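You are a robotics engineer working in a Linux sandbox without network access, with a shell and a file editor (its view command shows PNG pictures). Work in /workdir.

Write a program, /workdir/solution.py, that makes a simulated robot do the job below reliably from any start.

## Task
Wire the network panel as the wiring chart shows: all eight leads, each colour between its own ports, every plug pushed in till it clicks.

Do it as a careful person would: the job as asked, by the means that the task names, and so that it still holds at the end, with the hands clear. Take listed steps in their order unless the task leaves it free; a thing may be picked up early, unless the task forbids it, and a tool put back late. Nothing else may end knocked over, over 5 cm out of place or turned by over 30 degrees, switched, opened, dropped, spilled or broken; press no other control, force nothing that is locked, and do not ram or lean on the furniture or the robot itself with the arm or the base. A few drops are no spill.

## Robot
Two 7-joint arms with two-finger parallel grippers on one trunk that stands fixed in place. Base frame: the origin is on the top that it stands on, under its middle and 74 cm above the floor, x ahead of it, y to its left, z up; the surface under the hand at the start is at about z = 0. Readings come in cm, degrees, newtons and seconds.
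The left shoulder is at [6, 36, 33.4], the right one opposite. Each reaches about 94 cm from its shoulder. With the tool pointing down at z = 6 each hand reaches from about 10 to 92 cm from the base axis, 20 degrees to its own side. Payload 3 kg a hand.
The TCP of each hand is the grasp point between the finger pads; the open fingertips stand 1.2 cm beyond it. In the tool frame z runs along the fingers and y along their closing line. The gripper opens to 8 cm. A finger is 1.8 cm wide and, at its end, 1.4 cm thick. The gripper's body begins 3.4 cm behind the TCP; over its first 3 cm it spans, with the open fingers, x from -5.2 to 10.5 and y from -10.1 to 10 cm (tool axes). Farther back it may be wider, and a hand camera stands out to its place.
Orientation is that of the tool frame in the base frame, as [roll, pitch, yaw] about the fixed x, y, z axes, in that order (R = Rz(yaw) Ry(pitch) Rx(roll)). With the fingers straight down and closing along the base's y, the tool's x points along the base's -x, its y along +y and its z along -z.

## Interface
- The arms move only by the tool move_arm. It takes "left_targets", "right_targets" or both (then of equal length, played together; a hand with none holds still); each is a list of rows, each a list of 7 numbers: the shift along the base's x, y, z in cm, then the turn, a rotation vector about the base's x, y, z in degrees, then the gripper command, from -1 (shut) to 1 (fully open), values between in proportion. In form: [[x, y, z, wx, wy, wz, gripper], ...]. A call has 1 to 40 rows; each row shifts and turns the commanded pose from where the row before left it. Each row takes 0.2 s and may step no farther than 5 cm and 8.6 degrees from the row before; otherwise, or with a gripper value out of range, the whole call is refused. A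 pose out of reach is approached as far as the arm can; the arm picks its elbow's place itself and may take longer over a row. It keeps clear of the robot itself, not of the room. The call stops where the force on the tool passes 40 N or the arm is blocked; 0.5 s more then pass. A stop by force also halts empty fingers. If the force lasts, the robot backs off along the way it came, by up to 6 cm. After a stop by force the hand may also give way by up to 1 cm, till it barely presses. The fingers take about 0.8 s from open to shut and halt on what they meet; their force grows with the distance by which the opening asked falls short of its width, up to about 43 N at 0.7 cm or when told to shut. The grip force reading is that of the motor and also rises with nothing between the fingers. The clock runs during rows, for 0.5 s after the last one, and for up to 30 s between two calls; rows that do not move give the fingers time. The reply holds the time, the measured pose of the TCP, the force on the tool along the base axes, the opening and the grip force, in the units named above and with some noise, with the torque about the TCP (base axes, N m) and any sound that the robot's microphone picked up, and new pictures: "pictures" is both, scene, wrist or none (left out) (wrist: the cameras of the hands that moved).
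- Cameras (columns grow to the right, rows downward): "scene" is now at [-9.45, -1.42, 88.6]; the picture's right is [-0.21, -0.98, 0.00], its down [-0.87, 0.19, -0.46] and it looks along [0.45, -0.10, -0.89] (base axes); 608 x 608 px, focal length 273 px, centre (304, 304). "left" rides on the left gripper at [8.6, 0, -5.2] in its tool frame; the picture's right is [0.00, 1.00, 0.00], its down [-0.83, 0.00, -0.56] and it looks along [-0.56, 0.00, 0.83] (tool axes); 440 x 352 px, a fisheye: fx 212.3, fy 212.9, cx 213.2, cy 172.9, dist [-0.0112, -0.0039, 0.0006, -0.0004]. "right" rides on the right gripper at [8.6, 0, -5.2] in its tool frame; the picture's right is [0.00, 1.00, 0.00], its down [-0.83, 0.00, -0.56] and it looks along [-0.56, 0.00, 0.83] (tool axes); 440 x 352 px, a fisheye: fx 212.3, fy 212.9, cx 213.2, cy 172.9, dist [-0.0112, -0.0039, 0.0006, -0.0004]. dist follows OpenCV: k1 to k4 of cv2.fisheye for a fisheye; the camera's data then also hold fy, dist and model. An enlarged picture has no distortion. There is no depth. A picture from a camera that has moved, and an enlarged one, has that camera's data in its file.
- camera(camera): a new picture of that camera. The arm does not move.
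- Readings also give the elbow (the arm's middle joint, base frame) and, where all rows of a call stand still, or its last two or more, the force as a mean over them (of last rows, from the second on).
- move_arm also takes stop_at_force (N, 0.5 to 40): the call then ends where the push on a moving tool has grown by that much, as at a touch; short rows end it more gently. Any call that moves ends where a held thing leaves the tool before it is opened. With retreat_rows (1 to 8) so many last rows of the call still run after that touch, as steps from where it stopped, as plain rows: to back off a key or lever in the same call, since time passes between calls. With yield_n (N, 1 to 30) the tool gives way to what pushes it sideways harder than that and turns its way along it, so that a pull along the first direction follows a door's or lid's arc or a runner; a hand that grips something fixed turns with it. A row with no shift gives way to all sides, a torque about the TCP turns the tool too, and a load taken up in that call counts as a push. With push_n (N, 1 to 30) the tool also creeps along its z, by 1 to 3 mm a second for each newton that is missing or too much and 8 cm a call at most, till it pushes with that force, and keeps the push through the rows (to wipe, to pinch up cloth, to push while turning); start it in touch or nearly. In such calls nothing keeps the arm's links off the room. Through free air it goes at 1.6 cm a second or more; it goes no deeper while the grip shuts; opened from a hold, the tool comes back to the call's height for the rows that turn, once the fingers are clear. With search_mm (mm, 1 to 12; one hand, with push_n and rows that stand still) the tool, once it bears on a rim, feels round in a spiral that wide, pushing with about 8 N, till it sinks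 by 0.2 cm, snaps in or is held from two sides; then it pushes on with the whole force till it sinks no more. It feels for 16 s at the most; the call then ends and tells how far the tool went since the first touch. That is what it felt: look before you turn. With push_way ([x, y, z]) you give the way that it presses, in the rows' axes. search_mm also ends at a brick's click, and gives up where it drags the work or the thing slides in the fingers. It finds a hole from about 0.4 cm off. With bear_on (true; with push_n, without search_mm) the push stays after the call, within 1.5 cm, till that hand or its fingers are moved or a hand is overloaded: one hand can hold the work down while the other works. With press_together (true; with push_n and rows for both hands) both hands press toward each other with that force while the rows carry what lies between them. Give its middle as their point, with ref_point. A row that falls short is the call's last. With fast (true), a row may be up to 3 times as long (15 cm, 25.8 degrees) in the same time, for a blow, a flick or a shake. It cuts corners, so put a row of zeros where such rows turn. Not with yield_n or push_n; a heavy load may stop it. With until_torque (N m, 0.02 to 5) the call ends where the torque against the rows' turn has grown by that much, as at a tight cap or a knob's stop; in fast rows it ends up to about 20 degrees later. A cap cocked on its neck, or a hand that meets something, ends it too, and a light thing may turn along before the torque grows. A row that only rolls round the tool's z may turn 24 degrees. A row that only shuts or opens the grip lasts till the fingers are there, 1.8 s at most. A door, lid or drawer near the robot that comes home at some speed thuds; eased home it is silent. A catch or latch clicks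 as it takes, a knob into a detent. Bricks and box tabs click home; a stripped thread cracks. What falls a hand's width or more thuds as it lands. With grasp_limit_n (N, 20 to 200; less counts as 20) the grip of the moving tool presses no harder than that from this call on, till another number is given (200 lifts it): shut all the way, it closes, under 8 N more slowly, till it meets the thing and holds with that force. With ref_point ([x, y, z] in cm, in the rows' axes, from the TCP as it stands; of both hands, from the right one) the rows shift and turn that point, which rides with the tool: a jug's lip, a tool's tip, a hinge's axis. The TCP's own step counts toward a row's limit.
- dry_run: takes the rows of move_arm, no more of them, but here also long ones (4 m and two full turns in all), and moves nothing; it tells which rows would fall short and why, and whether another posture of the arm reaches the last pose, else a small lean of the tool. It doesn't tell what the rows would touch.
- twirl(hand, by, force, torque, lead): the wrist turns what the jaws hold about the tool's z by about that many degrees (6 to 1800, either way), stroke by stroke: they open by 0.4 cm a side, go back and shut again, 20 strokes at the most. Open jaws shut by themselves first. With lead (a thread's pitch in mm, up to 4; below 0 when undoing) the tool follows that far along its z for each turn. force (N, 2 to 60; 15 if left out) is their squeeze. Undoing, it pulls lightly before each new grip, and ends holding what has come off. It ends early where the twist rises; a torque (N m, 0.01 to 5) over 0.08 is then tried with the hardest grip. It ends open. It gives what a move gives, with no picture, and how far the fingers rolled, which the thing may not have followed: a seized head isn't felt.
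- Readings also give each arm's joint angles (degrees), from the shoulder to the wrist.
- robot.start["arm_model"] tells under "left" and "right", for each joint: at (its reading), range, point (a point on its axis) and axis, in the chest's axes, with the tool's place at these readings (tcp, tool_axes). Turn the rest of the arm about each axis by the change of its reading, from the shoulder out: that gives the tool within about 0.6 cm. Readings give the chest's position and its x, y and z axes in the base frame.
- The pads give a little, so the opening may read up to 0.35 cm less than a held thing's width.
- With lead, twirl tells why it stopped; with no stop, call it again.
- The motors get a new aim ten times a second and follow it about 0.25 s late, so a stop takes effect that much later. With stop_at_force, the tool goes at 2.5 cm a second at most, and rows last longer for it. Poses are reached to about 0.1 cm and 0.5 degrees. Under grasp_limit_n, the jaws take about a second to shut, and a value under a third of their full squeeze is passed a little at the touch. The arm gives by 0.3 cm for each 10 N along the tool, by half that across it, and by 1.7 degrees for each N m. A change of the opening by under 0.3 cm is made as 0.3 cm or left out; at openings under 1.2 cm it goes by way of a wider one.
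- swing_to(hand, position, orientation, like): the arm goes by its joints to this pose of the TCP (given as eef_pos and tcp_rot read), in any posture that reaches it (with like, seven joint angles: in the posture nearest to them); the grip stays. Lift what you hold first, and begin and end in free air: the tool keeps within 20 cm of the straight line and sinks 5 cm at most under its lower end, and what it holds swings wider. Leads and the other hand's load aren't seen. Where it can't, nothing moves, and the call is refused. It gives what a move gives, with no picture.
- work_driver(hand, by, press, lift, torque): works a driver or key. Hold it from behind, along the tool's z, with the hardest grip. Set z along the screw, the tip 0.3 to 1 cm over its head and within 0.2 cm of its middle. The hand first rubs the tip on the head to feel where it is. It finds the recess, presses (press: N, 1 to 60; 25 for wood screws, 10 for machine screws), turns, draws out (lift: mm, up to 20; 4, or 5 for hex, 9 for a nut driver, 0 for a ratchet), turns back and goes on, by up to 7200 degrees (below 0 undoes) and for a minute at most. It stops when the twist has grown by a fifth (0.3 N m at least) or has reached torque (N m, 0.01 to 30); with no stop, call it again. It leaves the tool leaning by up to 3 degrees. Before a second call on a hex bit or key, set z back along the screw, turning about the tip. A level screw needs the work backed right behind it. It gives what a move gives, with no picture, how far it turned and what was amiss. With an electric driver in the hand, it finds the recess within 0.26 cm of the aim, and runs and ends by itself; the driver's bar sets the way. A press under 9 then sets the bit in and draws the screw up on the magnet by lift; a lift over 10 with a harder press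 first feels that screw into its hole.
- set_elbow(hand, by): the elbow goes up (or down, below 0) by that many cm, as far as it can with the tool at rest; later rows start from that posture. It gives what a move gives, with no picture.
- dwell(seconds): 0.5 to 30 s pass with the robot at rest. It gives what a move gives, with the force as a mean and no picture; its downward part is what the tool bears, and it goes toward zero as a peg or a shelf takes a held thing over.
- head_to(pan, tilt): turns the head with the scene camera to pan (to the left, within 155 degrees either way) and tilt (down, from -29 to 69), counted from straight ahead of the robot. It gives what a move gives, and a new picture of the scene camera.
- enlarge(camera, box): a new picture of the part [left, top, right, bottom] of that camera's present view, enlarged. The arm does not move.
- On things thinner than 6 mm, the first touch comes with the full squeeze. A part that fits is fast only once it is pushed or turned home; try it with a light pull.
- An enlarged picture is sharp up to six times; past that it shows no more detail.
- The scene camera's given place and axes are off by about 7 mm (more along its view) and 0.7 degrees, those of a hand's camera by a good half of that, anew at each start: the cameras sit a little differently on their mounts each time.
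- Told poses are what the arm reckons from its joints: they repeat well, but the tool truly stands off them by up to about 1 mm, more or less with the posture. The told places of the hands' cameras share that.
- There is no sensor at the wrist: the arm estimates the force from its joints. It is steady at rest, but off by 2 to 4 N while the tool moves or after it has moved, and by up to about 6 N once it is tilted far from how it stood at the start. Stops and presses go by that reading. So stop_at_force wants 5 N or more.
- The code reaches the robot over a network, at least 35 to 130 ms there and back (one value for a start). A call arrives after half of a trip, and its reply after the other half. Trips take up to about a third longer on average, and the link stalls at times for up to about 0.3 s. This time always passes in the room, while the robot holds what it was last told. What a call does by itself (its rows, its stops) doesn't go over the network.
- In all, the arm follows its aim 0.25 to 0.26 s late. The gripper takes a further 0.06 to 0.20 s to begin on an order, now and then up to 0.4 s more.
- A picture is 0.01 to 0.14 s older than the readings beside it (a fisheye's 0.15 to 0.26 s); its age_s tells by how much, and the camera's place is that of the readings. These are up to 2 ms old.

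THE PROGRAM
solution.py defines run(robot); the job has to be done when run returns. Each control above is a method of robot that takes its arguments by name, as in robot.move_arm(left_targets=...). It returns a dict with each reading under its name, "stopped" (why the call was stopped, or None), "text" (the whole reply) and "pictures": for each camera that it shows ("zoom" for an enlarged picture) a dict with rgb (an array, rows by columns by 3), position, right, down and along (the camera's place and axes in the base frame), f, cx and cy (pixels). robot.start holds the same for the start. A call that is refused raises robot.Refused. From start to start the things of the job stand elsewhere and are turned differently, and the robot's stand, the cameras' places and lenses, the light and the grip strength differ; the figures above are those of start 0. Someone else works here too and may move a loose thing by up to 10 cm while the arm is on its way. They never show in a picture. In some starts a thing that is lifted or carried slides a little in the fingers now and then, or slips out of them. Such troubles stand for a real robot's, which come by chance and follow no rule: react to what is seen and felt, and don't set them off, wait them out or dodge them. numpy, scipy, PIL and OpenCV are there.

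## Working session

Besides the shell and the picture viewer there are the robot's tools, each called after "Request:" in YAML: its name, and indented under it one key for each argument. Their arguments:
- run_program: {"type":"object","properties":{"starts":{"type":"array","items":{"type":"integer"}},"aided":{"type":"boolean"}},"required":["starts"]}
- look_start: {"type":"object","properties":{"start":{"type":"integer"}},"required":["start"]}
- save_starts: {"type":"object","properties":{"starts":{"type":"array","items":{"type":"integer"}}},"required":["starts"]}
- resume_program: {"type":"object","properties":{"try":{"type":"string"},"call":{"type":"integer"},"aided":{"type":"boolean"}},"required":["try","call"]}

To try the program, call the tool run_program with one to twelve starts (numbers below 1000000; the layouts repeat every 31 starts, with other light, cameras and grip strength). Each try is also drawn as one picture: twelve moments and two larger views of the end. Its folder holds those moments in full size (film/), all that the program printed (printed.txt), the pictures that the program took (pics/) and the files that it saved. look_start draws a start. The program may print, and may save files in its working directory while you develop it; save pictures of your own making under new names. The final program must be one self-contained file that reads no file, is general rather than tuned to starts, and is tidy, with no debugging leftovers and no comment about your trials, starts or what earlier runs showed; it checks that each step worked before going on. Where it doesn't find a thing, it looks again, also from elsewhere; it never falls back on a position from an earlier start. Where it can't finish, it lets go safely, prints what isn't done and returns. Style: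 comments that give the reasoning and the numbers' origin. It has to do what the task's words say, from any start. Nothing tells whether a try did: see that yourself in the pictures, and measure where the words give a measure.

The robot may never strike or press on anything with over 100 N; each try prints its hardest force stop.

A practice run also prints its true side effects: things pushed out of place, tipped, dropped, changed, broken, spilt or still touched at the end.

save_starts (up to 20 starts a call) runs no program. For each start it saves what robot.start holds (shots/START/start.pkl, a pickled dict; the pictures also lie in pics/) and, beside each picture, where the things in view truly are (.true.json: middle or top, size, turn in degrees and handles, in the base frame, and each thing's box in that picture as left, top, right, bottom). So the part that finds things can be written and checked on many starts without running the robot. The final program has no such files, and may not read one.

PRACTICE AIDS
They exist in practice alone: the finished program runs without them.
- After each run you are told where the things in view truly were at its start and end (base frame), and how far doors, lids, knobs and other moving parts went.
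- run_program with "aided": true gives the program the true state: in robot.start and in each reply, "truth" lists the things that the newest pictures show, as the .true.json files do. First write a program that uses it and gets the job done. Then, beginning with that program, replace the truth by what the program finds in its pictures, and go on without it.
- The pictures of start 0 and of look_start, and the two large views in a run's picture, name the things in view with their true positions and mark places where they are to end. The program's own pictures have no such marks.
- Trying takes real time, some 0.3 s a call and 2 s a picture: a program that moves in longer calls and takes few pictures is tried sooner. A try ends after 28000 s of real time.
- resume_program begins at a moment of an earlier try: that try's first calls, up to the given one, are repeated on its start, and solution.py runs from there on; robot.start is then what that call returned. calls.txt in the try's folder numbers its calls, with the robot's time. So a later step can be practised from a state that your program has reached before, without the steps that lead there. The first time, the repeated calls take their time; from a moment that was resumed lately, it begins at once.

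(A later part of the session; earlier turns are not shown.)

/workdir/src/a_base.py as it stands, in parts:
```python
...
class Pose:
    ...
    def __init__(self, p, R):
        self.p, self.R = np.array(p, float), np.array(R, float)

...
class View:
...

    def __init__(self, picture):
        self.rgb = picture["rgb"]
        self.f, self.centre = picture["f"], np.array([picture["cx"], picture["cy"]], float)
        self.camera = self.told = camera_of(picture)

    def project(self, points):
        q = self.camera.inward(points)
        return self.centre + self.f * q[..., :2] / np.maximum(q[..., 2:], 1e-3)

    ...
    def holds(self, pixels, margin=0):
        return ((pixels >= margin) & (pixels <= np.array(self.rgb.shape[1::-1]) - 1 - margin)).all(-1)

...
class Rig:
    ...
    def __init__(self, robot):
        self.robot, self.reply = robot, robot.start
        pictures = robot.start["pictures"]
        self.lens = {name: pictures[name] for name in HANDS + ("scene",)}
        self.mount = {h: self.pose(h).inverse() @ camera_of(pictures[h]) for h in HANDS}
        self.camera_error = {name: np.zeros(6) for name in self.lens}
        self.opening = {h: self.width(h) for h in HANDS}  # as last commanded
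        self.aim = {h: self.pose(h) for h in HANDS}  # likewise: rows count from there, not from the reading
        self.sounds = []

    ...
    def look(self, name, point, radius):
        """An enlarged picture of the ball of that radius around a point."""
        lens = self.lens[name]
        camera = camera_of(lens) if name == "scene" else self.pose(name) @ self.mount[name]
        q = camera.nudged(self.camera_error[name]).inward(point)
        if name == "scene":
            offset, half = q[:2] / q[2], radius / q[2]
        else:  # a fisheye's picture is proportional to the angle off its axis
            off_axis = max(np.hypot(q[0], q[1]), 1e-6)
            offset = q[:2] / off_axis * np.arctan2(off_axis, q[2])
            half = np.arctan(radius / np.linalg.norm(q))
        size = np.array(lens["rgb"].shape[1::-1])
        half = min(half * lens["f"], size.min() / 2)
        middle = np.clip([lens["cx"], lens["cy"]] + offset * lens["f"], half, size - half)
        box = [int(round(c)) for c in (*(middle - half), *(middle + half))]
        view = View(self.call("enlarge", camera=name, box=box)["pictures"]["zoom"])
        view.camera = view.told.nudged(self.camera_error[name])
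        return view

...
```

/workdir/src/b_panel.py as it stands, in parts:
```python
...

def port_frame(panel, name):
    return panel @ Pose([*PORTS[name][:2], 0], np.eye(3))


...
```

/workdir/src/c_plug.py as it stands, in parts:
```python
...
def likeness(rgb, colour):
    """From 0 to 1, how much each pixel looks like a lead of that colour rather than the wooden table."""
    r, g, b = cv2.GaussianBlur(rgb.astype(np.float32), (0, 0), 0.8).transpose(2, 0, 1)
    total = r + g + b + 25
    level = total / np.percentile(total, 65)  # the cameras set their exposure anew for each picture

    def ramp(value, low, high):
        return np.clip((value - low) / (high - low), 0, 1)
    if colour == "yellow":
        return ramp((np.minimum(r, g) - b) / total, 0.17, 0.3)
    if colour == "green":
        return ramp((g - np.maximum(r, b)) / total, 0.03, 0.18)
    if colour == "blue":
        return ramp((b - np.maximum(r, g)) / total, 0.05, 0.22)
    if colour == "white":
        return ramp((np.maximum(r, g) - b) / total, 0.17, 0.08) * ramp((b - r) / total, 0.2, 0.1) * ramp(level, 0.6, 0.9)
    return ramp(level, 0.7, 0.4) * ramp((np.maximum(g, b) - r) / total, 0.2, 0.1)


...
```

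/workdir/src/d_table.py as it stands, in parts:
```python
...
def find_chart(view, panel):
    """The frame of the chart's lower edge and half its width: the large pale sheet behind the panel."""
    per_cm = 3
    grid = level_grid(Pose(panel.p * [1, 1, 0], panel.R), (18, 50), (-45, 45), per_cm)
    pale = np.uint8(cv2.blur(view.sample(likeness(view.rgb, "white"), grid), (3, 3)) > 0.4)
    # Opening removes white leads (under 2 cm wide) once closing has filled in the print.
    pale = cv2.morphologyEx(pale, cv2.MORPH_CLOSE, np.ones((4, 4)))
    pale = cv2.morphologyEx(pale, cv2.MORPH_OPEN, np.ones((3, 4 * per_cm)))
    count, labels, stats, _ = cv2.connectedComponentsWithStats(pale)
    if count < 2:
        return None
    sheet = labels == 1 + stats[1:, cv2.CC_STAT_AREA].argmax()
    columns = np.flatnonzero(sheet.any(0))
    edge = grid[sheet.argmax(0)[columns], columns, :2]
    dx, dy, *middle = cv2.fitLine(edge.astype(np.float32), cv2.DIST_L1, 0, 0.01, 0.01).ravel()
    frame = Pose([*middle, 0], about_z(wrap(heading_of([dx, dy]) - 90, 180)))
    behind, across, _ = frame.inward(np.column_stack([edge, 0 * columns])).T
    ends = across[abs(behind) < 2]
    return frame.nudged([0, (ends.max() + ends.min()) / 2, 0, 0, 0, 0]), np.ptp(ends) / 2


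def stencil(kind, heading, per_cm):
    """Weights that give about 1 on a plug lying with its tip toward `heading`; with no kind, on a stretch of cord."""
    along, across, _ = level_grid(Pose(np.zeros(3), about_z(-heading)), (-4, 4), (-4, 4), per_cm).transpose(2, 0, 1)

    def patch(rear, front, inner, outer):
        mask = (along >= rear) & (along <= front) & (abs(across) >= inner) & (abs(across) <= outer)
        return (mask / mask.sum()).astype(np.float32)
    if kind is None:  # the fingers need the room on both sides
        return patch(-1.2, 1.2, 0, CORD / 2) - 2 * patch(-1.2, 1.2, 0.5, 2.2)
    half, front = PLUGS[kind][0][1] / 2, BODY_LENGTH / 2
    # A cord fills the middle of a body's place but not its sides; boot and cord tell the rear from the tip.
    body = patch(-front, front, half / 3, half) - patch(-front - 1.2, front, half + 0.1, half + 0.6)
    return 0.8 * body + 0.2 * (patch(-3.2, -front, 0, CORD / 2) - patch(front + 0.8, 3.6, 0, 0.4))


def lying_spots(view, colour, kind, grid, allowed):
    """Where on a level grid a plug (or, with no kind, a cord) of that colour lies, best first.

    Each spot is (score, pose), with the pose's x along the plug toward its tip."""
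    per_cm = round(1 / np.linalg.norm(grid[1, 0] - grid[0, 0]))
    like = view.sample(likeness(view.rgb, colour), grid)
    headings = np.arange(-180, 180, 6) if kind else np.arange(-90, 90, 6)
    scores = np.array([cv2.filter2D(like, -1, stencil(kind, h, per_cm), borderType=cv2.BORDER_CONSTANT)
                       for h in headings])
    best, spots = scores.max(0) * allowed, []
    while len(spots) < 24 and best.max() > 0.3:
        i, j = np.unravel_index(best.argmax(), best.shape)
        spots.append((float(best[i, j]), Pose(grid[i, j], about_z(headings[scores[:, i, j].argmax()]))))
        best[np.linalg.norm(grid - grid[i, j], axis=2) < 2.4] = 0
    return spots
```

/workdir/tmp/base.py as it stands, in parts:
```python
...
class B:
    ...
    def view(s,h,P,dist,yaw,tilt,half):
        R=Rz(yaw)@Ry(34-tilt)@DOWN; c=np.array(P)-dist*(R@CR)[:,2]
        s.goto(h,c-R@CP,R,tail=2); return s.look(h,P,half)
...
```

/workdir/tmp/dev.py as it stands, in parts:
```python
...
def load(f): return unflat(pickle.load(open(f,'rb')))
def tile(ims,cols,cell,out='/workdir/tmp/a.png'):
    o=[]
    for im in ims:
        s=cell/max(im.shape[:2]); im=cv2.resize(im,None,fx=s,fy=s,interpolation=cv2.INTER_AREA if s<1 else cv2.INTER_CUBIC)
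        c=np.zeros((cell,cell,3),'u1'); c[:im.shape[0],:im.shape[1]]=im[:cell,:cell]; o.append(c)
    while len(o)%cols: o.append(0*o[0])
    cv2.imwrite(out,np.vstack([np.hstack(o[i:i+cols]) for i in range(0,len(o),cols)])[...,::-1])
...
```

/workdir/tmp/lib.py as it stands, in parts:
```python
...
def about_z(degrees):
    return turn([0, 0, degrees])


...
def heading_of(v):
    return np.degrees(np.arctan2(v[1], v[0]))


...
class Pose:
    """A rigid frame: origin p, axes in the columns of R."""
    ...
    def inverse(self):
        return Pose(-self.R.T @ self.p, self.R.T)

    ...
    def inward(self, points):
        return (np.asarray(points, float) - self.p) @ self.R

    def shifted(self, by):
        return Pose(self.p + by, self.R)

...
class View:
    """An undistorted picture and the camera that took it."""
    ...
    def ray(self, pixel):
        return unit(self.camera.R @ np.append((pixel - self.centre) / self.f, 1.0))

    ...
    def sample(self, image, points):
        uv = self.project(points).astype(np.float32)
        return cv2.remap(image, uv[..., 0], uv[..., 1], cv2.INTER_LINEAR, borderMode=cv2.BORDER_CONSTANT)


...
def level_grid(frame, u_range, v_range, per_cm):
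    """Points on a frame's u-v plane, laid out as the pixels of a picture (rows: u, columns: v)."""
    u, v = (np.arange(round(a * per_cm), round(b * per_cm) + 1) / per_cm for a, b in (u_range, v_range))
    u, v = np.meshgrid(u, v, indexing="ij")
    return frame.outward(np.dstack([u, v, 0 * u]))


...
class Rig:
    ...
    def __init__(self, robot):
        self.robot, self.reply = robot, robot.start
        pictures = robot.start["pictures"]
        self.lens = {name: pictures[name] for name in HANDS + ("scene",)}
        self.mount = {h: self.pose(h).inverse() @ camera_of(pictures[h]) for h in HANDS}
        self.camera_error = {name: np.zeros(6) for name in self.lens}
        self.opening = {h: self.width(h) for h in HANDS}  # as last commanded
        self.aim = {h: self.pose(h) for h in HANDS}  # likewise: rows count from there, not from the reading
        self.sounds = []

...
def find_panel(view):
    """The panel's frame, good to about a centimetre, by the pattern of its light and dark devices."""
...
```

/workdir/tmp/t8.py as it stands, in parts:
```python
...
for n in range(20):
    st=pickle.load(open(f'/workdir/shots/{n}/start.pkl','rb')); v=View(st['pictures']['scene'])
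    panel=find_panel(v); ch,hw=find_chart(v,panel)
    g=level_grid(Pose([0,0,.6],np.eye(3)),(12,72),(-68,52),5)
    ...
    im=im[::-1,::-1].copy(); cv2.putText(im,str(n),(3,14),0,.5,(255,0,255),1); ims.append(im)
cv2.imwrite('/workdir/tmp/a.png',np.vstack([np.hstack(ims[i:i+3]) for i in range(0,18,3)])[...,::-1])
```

View /workdir/tmp/a.png

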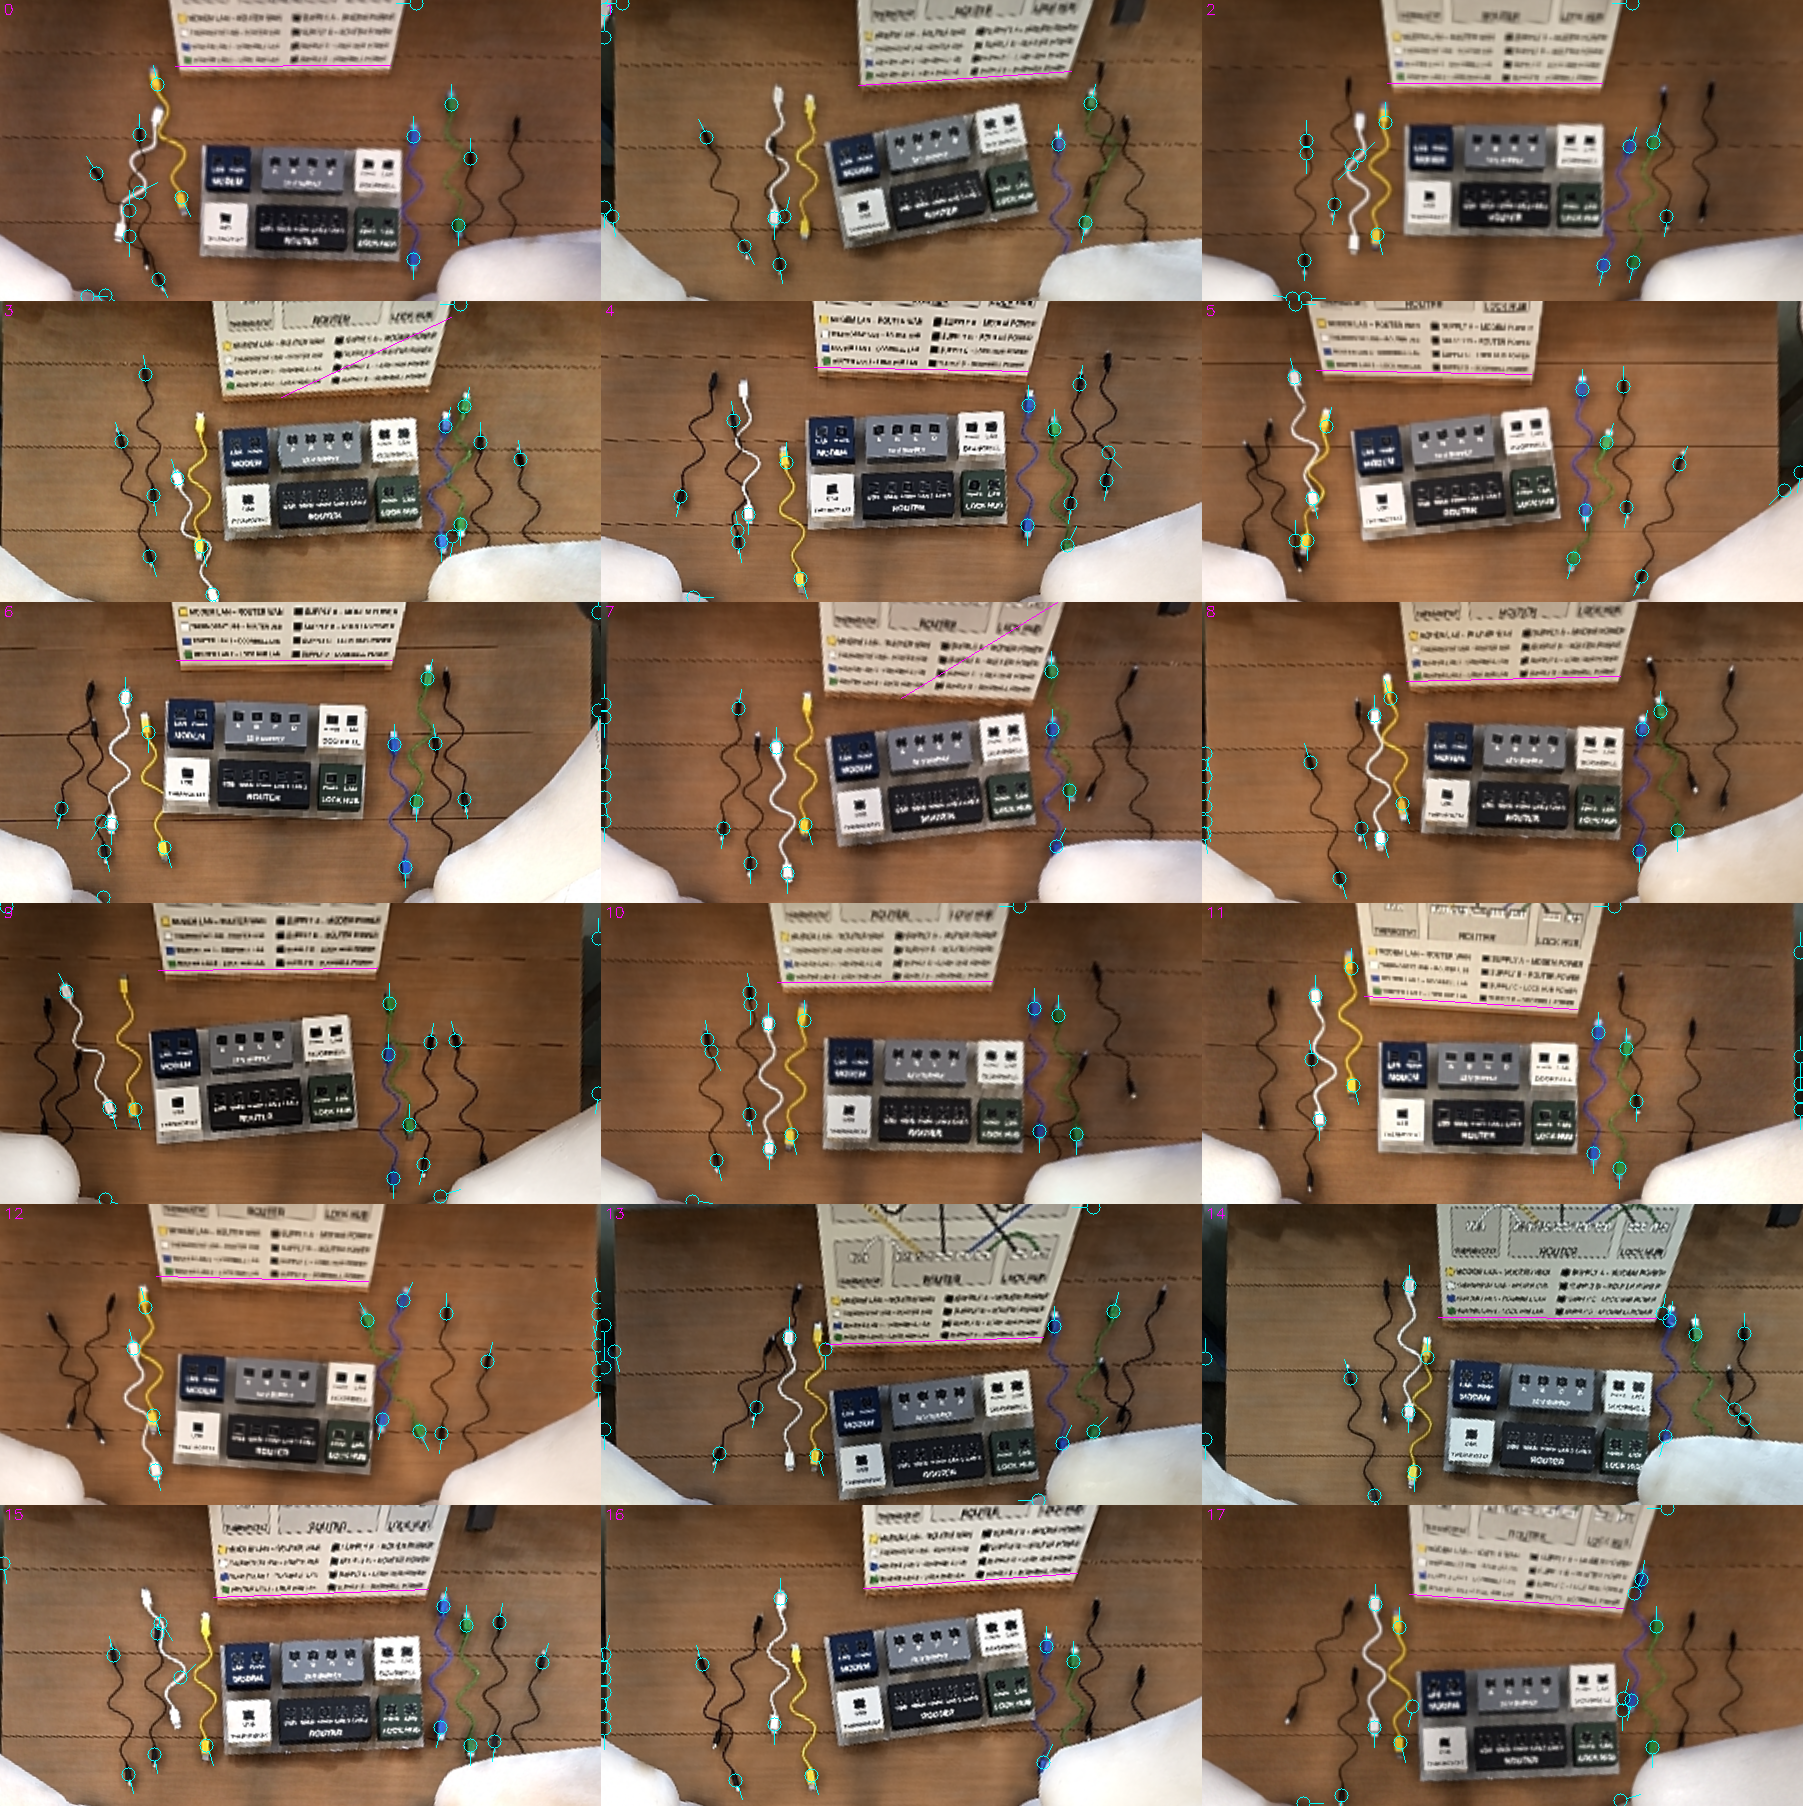

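```bash
cd /workdir/tmp && cat > t9.py <<'EOF'
from dev import *
import json
def med(v,pts): return np.median(v.sample(v.rgb,np.array(pts,float).reshape(1,-1,3))[0],0).astype(int)
for n in range(20):
    st=pickle.load(open(f'/workdir/shots/{n}/start.pkl','rb')); v=View(st['pictures']['scene'])
    panel=find_panel(v)
    R=lambda u0,u1,v0,v1,z=0: level_grid(panel.shifted([0,0,z]),(u0,u1),(v0,v1),2)
    out={'wood':med(v,R(-12,25,-45,45,-3.4)),'sup':med(v,R(7,13,-7,7)),'wht':med(v,R(-4,2,12,18)),'chart':med(v,R(38,45,-8,8,-3.4))}
    g=level_grid(Pose([0,0,.6],np.eye(3)),(15,62),(-55,45),5); q=panel.inward(g); ok=(abs(q[...,1])>22)
    im=v.sample(v.rgb,g).astype(float); r,gg,b=im.transpose(2,0,1)
    for c,sc in {'ye':gg+r-2.2*b,'gr':gg-r*.8-b*.4,'bl':b-r}.items():
        s=cv2.blur(sc,(5,5))*ok; i=np.unravel_index(s.argmax(),s.shape); out[c]=im[i].astype(int)
    print(n,' '.join(f"{k}{tuple(map(int,x))}".replace(' ','') for k,x in out.items()))
EOF
python t9.py; ls ../runs/013_start2 ../runs/012_start2 ../runs/011_start13
```

```text
0 wood(119,83,58) sup(108,106,119) wht(240,229,227) chart(207,192,180) ye(236,195,45) gr(42,125,62) bl(42,84,194)
1 wood(116,87,59) sup(114,119,123) wht(209,210,206) chart(159,156,143) ye(215,193,61) gr(62,141,75) bl(68,101,179)
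2 wood(111,78,51) sup(105,105,110) wht(234,228,222) chart(180,169,151) ye(234,205,57) gr(47,130,58) bl(36,69,166)
3 wood(134,103,71) sup(133,140,144) wht(239,239,232) chart(191,187,169) ye(252,241,75) gr(65,173,86) bl(65,138,242)
4 wood(128,94,67) sup(120,124,136) wht(242,239,237) chart(189,178,164) ye(247,225,76) gr(57,172,84) bl(43,98,205)
5 wood(136,93,62) sup(135,130,133) wht(254,244,238) chart(198,180,160) ye(250,217,60) gr(75,180,94) bl(58,104,206)
6 wood(124,90,62) sup(115,119,129) wht(252,248,243) chart(197,184,167) ye(249,221,70) gr(51,155,73) bl(38,97,218)
7 wood(120,84,60) sup(120,117,126) wht(230,221,221) chart(184,164,148) ye(250,212,49) gr(53,132,65) bl(49,83,182)
8 wood(120,83,56) sup(121,118,119) wht(235,228,217) chart(182,162,140) ye(234,189,55) gr(47,129,57) bl(58,103,201)
9 wood(107,73,43) sup(101,98,96) wht(224,217,207) chart(172,158,139) ye(220,184,38) gr(45,134,52) bl(31,71,158)
10 wood(115,79,50) sup(112,110,113) wht(205,202,199) chart(181,170,151) ye(235,211,61) gr(45,118,66) bl(41,75,174)
11 wood(130,93,62) sup(119,118,121) wht(254,249,235) chart(207,190,166) ye(252,231,50) gr(52,158,73) bl(41,89,197)
12 wood(136,92,59) sup(122,117,118) wht(245,232,222) chart(218,199,177) ye(253,220,65) gr(58,147,61) bl(63,95,188)
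13 wood(97,75,56) sup(89,95,106) wht(188,195,199) chart(159,152,136) ye(216,195,41) gr(30,119,56) bl(30,72,176)
14 wood(109,91,68) sup(107,121,134) wht(202,219,224) chart(149,154,145) ye(224,224,80) gr(72,161,99) bl(41,89,192)
15 wood(135,103,77) sup(133,140,155) wht(254,251,251) chart(196,186,177) ye(252,223,49) gr(61,169,91) bl(58,118,237)
16 wood(120,91,66) sup(121,128,140) wht(233,236,238) chart(199,193,182) ye(250,224,59) gr(54,136,76) bl(50,98,205)
17 wood(113,81,53) sup(105,106,112) wht(189,184,181) chart(190,180,165) ye(233,202,48) gr(39,131,52) bl(31,73,171)
18 wood(113,87,67) sup(108,116,136) wht(222,223,229) chart(183,177,174) ye(218,193,50) gr(56,159,88) bl(50,103,212)
19 wood(126,97,71) sup(112,119,130) wht(233,236,236) chart(178,170,157) ye(230,208,48) gr(66,167,94) bl(39,102,218)
../runs/011_start13:
calls.txt
film
film.png
pics
printed.txt
solution.py

../runs/012_start2:
calls.txt
film
film.png
log.pkl
pics
printed.txt
solution.py

../runs/013_start2:
calls.txt
film
film.png
log.pkl
pics
printed.txt
solution.py
```

```bash
cd /workdir && python - <<'EOF'
import re
def sub(f,a,b):
    s=open(f).read(); assert s.count(a)==1,(f,a,s.count(a)); open(f,'w').write(s.replace(a,b))
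sub('src/a_base.py','''    def __init__(self, picture):
        self.rgb = picture["rgb"]
''','''    def __init__(self, picture, gains=1.0):
        self.rgb = np.uint8(np.minimum(picture["rgb"] * gains + 0.5, 255))
''')
sub('src/a_base.py','''        self.opening = {h''','''        self.gains = {name: np.ones(3) for name in self.lens}  # of red, green and blue, to undo the colour cast
        self.opening = {h''')
sub('src/a_base.py','''["pictures"]["zoom"])''','''["pictures"]["zoom"], self.gains[name])''')
sub('src/b_panel.py','''def port_frame(panel, name):''','''def colour_gains(views, panel):
    """Gains for red, green and blue that make the supply's top, which is grey, look grey."""
    grid = level_grid(panel, (7, 13), (-7, 7), 3)
    pixels = np.vstack([view.sample(view.rgb, grid)[view.holds(view.project(grid), 2)] for view in views])
    if len(pixels) == 0:
        return np.ones(3)
    shares = np.median((pixels + 1.0) / (pixels + 1.0).mean(1, keepdims=True), axis=0)
    return 1 / shares


def port_frame(panel, name):''')
sub('src/c_plug.py','0.17, 0.3)','0.16, 0.26)')
sub('src/d_table.py','''    pale = np.uint8(cv2.blur(view.sample(likeness(view.rgb, "white"), grid), (3, 3)) > 0.4)
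''','''    blue = cv2.blur(view.sample(view.rgb, grid)[..., 2], (3, 3))
    pale = np.uint8(blue > 1.7 * np.percentile(blue, 25))  # paper has over twice the blue of the wood
''')
sub('src/d_table.py','''- patch(-front - 1.2, front, half + 0.1, half + 0.6)''','''- 1.6 * patch(-front - 1.2, front, half + 0.2, half + 0.7)''')
sub('src/d_table.py','borderType=cv2.BORDER_CONSTANT','borderType=cv2.BORDER_REPLICATE')
s=open('tmp/t8.py').read().replace("panel=find_panel(v);","panel=find_panel(v); v=View(st['pictures']['scene'],colour_gains([v],panel));")
s=s.replace("for n in range(20):\n    st=pickle.load(open(f'/workdir/shots/{n}/start.pkl','rb')); v=View(st['pictures']['scene'])\n    panel=find_panel(v); v=View(st['pictures']['scene'],colour_gains([v],panel));",
"for n in [-1,1,3,7,8,12,13,14,16]:\n    v=View(pickle.load(open(f'/workdir/shots/{n}/start.pkl','rb'))['pictures']['scene']) if n>=0 else load('/workdir/runs/013_start2/log.pkl')['scene']\n    panel=find_panel(v); v.rgb=np.uint8(np.minimum(v.rgb*colour_gains([v],panel),255)); print(v.rgb.shape,v.f,end=' ');").replace('range(0,18,3)','range(0,9,3)')
open('tmp/t8.py','w').write(s)
EOF
cd tmp && python t8.py
```

```text
(608, 608, 3) 545.3 -1 [ 36.  -11.1] 19.3 35.9  wh[0.92, 0.91, 0.62] ye[0.72, 0.71, 0.58] gr[0.93, 0.87, 0.52] bl[0.92, 0.87, 0.57] bl[0.59, 0.56, 0.55, 0.54, 0.54, 0.54, 0.53, 0.52, 0.51] 1.9
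(608, 608, 3) 232.3 1 [ 23.4 -10.9] 5.0 21.4  wh[0.72, 0.72, 0.57] ye[0.38, 0.32] gr[0.49, 0.44] bl[0.37] bl[0.63, 0.55, 0.54, 0.5, 0.49, 0.47, 0.44, 0.42, 0.4] 1.9
(608, 608, 3) 275.1 3 [ 28.3 -10.5] 23.6 19.3  wh[0.78, 0.77, 0.55] ye[0.44, 0.4, 0.37] gr[0.69, 0.6, 0.33] bl[0.52, 0.48] bl[0.69, 0.68, 0.65, 0.65, 0.52, 0.46, 0.42, 0.42, 0.41] 1.9
(608, 608, 3) 256.5 7 [ 34.  -20.4] 31.6 27.2  wh[0.76, 0.67, 0.59] ye[0.48, 0.43, 0.34] gr[0.58, 0.57] bl[0.65, 0.52, 0.33] bl[0.64, 0.63, 0.6, 0.49, 0.46, 0.42, 0.39, 0.38, 0.33] 1.9
(608, 608, 3) 283.2 8 [25.2  2.1] 1.5 21.5  wh[0.67, 0.6, 0.6] ye[0.49, 0.44, 0.37] gr[0.65, 0.6] bl[0.7, 0.69, 0.36] bl[0.77, 0.67, 0.57, 0.44, 0.42, 0.4, 0.4, 0.39, 0.38] 1.9
(608, 608, 3) 270.9 12 [31.7  4. ] -1.8 21.3  wh[0.83, 0.72, 0.64] ye[0.65, 0.41, 0.39] gr[0.64, 0.64] bl[0.63, 0.59, 0.31] bl[0.63, 0.61, 0.53, 0.44, 0.41, 0.41, 0.4, 0.4, 0.4] 1.9
(608, 608, 3) 248.6 13 [23.6 -2.6] 1.4 21.3  wh[0.78, 0.76, 0.55] ye[0.43, 0.32, 0.31] gr[0.66, 0.58, 0.34] bl[0.62, 0.58] bl[0.6, 0.54, 0.5, 0.45, 0.44, 0.43, 0.43, 0.42, 0.42] 1.9
(608, 608, 3) 307.5 14 [26.   1.3] -0.6 21.7  wh[0.82, 0.76, 0.57] ye[0.53, 0.5, 0.38] gr[0.65, 0.3] bl[0.68, 0.36, 0.34] bl[0.63, 0.61, 0.61, 0.59, 0.59, 0.57, 0.54, 0.54, 0.54] 1.9
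(608, 608, 3) 253.6 16 [ 23.3 -11.1] 3.6 21.5  wh[0.81, 0.71, 0.55] ye[0.55, 0.42, 0.38] gr[0.63, 0.31] bl[0.62, 0.39, 0.33] bl[0.77, 0.63, 0.51, 0.44, 0.43, 0.41, 0.4, 0.39, 0.39] 1.9
```

View /workdir/tmp/a.png

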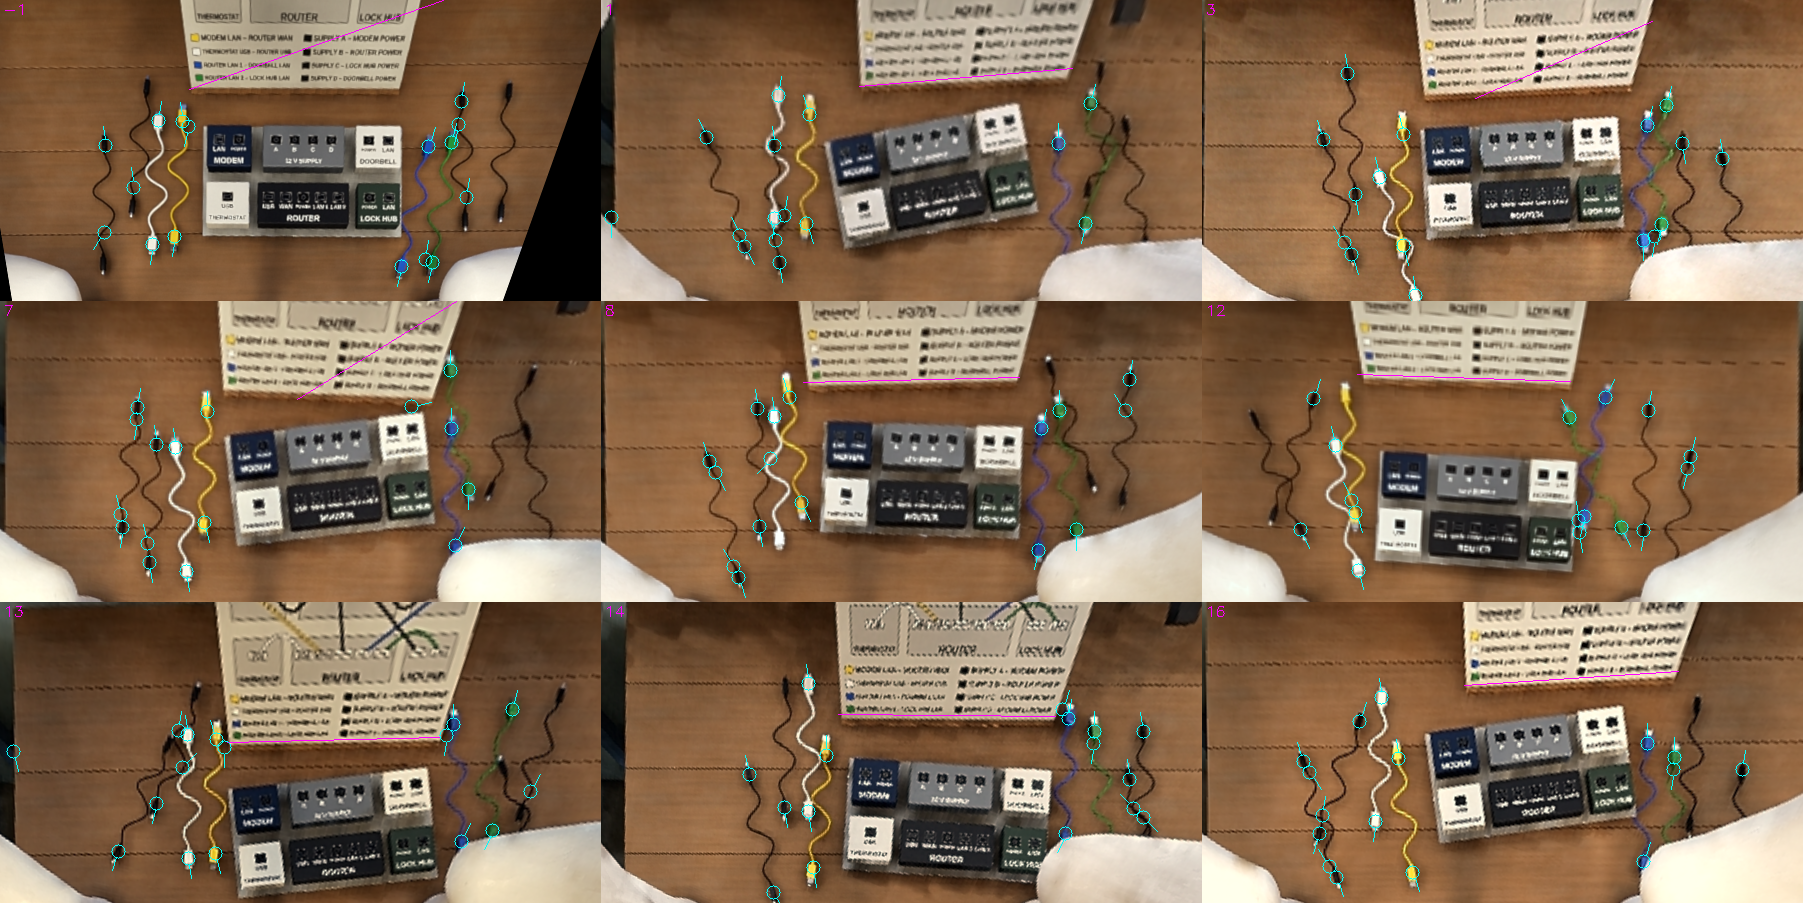

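```bash
cd /workdir/tmp && python - <<'EOF'
import json,glob,collections
c=collections.Counter()
for f in glob.glob('/workdir/shots/*/pics/*.true.json'):
    d=json.load(open(f)); d=d if isinstance(d,list) else d.get('things',d)
    for t in d:
        c[t['name']]+=1
        if 'plug' not in t['name'] and 'lead' not in t['name'] and c[t['name']]<6: print(f[14:],t)
print(c)
EOF
cat > t10.py <<'EOF'
from dev import *
L=load('/workdir/runs/013_start2/log.pkl')
tile([v.rgb for v in L['left']+L['right']],4,440)
print([v.rgb.shape for v in L['left']])
EOF
python t10.py
```

```text
Counter({'black power plug': 234, 'yellow network plug': 120, 'white usb plug': 120, 'black power lead': 120, 'blue network plug': 120, 'yellow network lead': 60, 'white usb lead': 60, 'blue network lead': 60, 'green network lead': 60, 'green network plug': 6})
[(440, 440, 3), (440, 440, 3), (440, 440, 3), (440, 440, 3), (440, 440, 3)]
```

View /workdir/tmp/a.png

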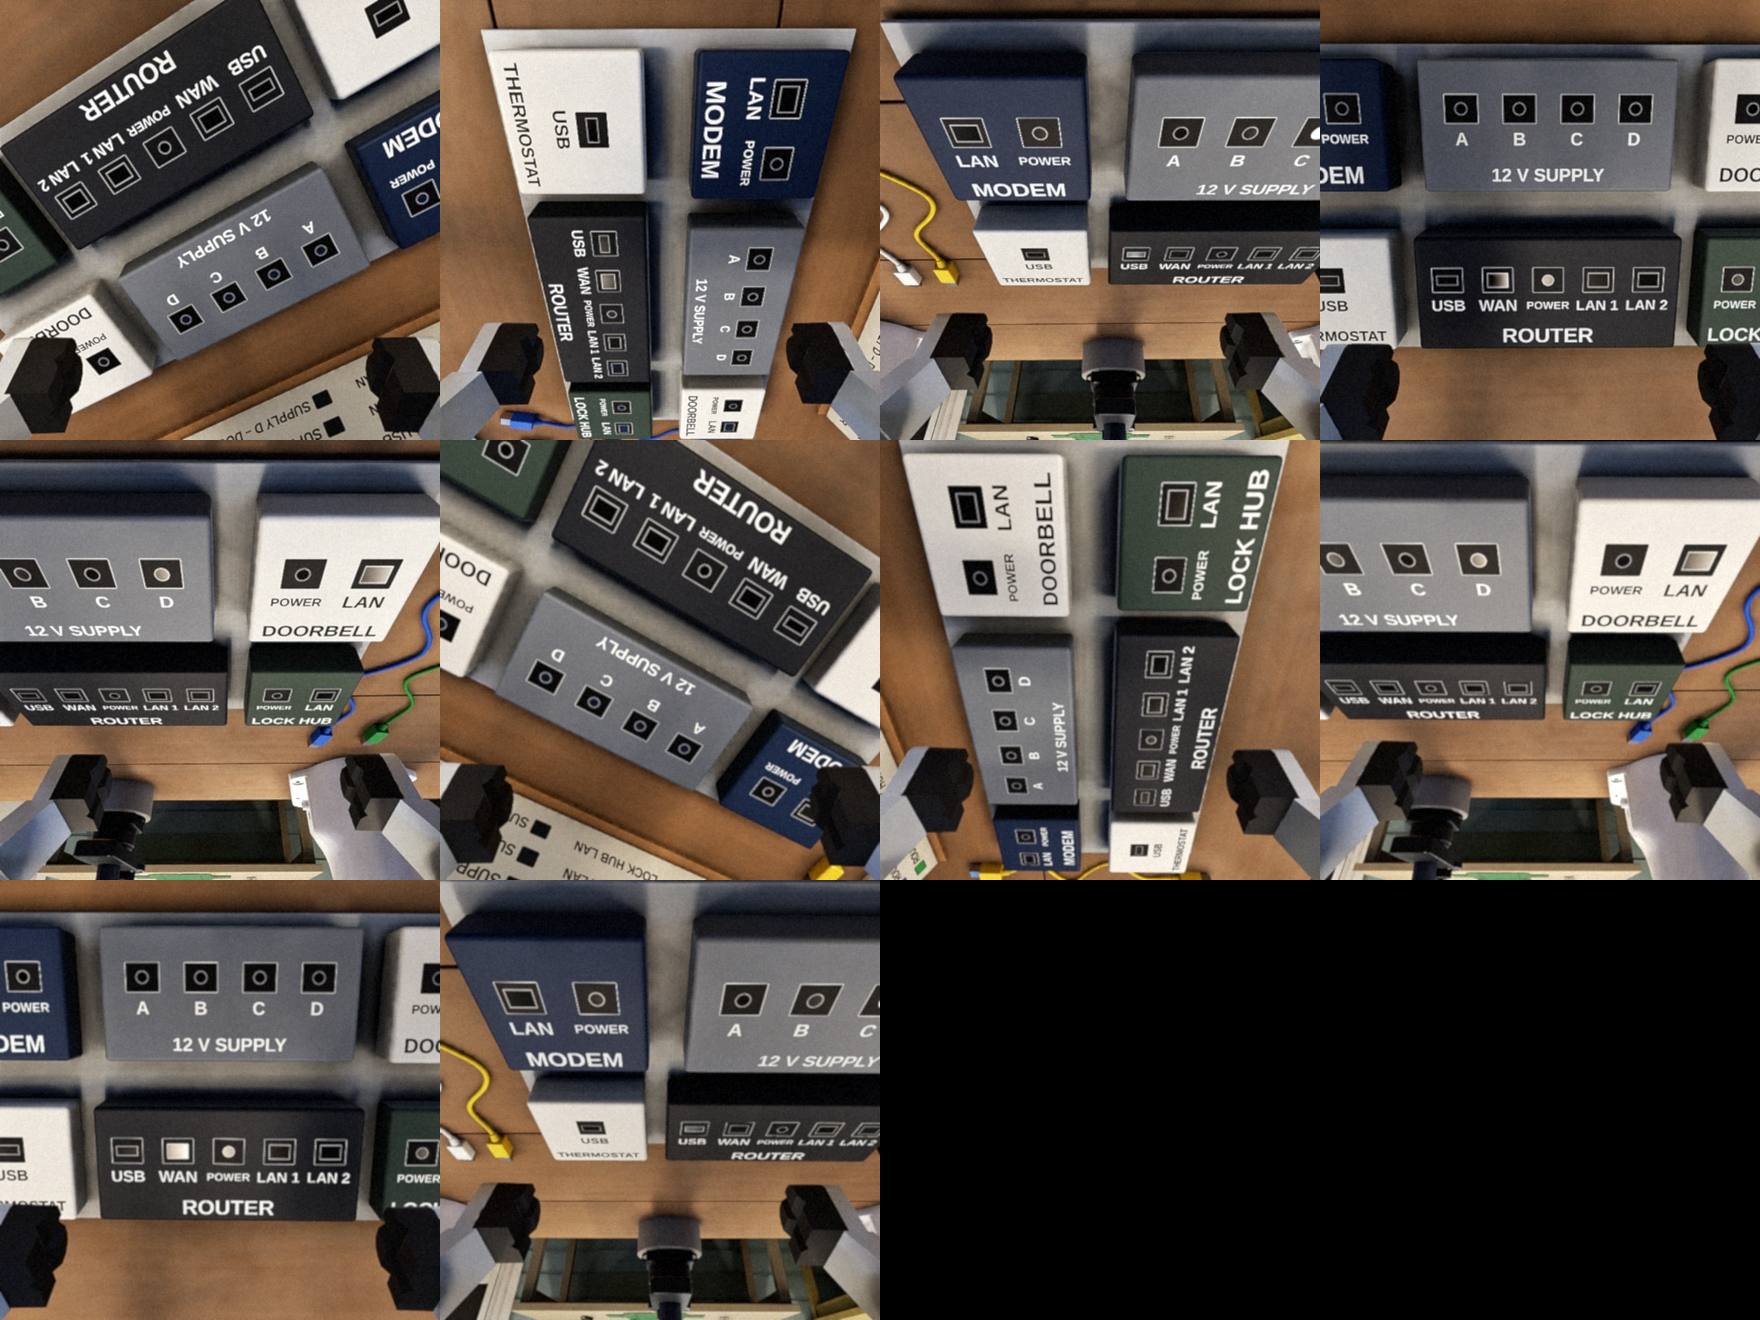

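```bash
cd /workdir/tmp && cat > t10.py <<'EOF'
from dev import *
L=load('/workdir/runs/013_start2/log.pkl')
a,b,sc=L['left'][0],L['right'][0],L['scene']
def cen(v,p):
    g=v.rgb.mean(2); x,y=p; m=(g[y-16:y+17,x-18:x+19]<50).astype('u1'); n,l,s,c=cv2.connectedComponentsWithStats(m); k=1+s[1:,4].argmax(); return c[k]+[x-18,y-16]
def tri(obs):
    A=np.zeros((3,3)); B=np.zeros(3)
    for v,p in obs:
        d=v.ray(np.array(p,float)); M=np.eye(3)-np.outer(d,d); A+=M; B+=M@v.camera.p
    X=np.linalg.solve(A,B); return X,[np.round(v.project(X)-p,1) for v,p in obs]
D=tri([(a,cen(a,(323,399))),(b,cen(b,(110,362)))]); C=tri([(a,cen(a,(333,423))),(b,cen(b,(99,389)))])
print(D,C, np.degrees(np.arctan2(*(C[0]-D[0])[[2,0]])))
true=Pose([32.59,-8.45,3.38],about_z(-1.15)); ps=find_panel(sc); print(ps.p,heading_of(ps.R[:,0]))
sc.camera=true@ps.inverse()@sc.told
for X in (D[0],C[0]):
    d=X-sc.camera.p; print('rectified at z=0',sc.camera.p+d*(-sc.camera.p[2]/d[2]))
g=level_grid(Pose([0,0,0],np.eye(3)),(40,110),(-45,25),10); cv2.imwrite('a.png',sc.sample(sc.rgb,g)[::-1,::-1,::-1])
col=sc.sample(sc.rgb,level_grid(Pose([0,0,0],np.eye(3)),(53,61),(-7.9,-7.9),3))[:,0]; print([(round(53+i/3,1),int(c[2])) for i,c in enumerate(col)])
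EOF
python t10.py
```

```text
(array([54.06691845, -9.28506255,  3.04492062]), [array([-13.6, -13.9]), array([-2.2, 18.8])]) (array([55.76621118, -9.17403746,  4.56318461]), [array([ -9.6, -12.2]), array([-3.1, 14.8])]) 41.77977426148685
[30.50068537 -7.92146417  3.4       ] -1.0
rectified at z=0 [56.2451443  -9.57248627  0.        ]
rectified at z=0 [59.18170508 -9.60652928  0.        ]
[(53.0, 40), (53.3, 39), (53.7, 40), (54.0, 42), (54.3, 39), (54.7, 33), (55.0, 31), (55.3, 28), (55.7, 16), (56.0, 35), (56.3, 33), (56.7, 31), (57.0, 91), (57.3, 147), (57.7, 144), (58.0, 147), (58.3, 151), (58.7, 154), (59.0, 154), (59.3, 152), (59.7, 154), (60.0, 153), (60.3, 152), (60.7, 152), (61.0, 150)]
```

View /workdir/tmp/a.png

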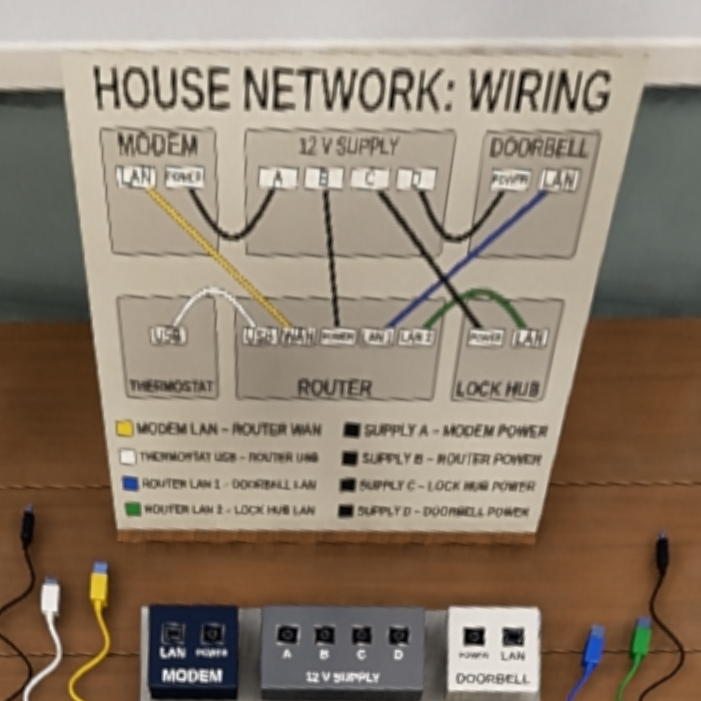

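```bash
cd /workdir/tmp && cat >> t10.py <<'EOF'
print()
for nm,xy in (('D',(58.9,-9.6)),('C',(61.4,-9.6))):
    ps_=sc.project(np.array([*xy,0.]))
    for v,pp in ((a,[(323,399),(333,423)]),(b,[(110,362),(99,389)])):
        for p in pp:
            X,r=tri([(sc,ps_),(v,cen(v,p))]); print(nm,p,cen(v,p).round(1),X.round(2),r)
tile([a.rgb,b.rgb],2,660)
EOF
python t10.py | tail -9
```

```text
D (323, 399) [321.7 398.9] [58.61 -9.56  0.38] [array([-0., -0.]), array([-0., -0.])]
D (333, 423) [333.6 426.3] [52.96 -8.53  8.15] [array([-1.7, -0.5]), array([-5.1,  0.2])]
D (110, 362) [112.7 354. ] [62.58 -9.56 -6.91] [array([-2.4,  5.8]), array([-10.6,   8.3])]
D (99, 389) [100.2 389. ] [57.56 -9.32  1.59] [array([-0.6,  0.7]), array([-2.1,  0.9])]
C (323, 399) [321.7 398.9] [ 66.4  -10.7   -6.89] [array([2.2, 1. ]), array([4.8, 0.5])]
C (333, 423) [333.6 426.3] [58.97 -9.36  3.11] [array([0.3, 0.1]), array([ 0.8, -0. ])]
C (110, 362) [112.7 354. ] [66.11 -9.52 -9.55] [array([-3., 10.]), array([-15.4,  14.7])]
C (99, 389) [100.2 389. ] [62.82 -9.26 -2.87] [array([-2.5,  3.3]), array([-8.5,  4.3])]
```

View /workdir/tmp/a.png

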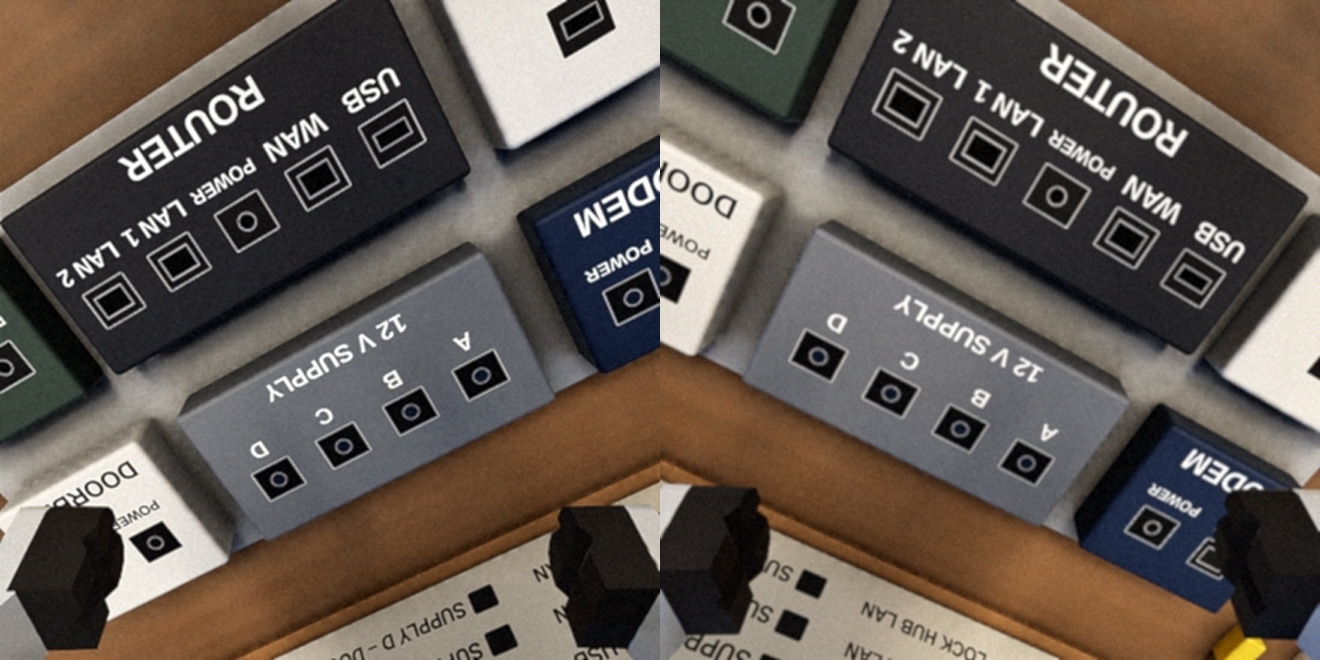

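```bash
cd /workdir/tmp && cat >> t10.py <<'EOF'
D=tri([(a,cen(a,(323,399))),(b,cen(b,(100,389)))]); C=tri([(a,cen(a,(333,423))),(b,cen(b,(88,416)))])
print(D,C, np.degrees(np.arctan2(*(C[0]-D[0])[[2,0]])))
for X in (D[0],C[0]):
    d=X-sc.camera.p; print('rectified at z=0',sc.camera.p+d*(-sc.camera.p[2]/d[2]))
# width growth: bottom edge 57.0 width 42; top edge at x=104.5 width 58.5
print(sc.camera.p)
EOF
python t10.py | tail -4
```

```text
(array([57.06969515, -9.23534917,  1.9012387 ]), [array([0., 0.]), array([ 0., -0.])]) (array([58.1460686 , -9.25435669,  3.79257017]), [array([0., 0.]), array([ 0., -0.])]) 60.355413309513736
rectified at z=0 [ 5.84776521e+01 -9.41136002e+00  1.42108547e-14]
rectified at z=0 [ 6.10653510e+01 -9.61413626e+00  1.42108547e-14]
[-7.17185276 -1.20441483 88.65      ]
```

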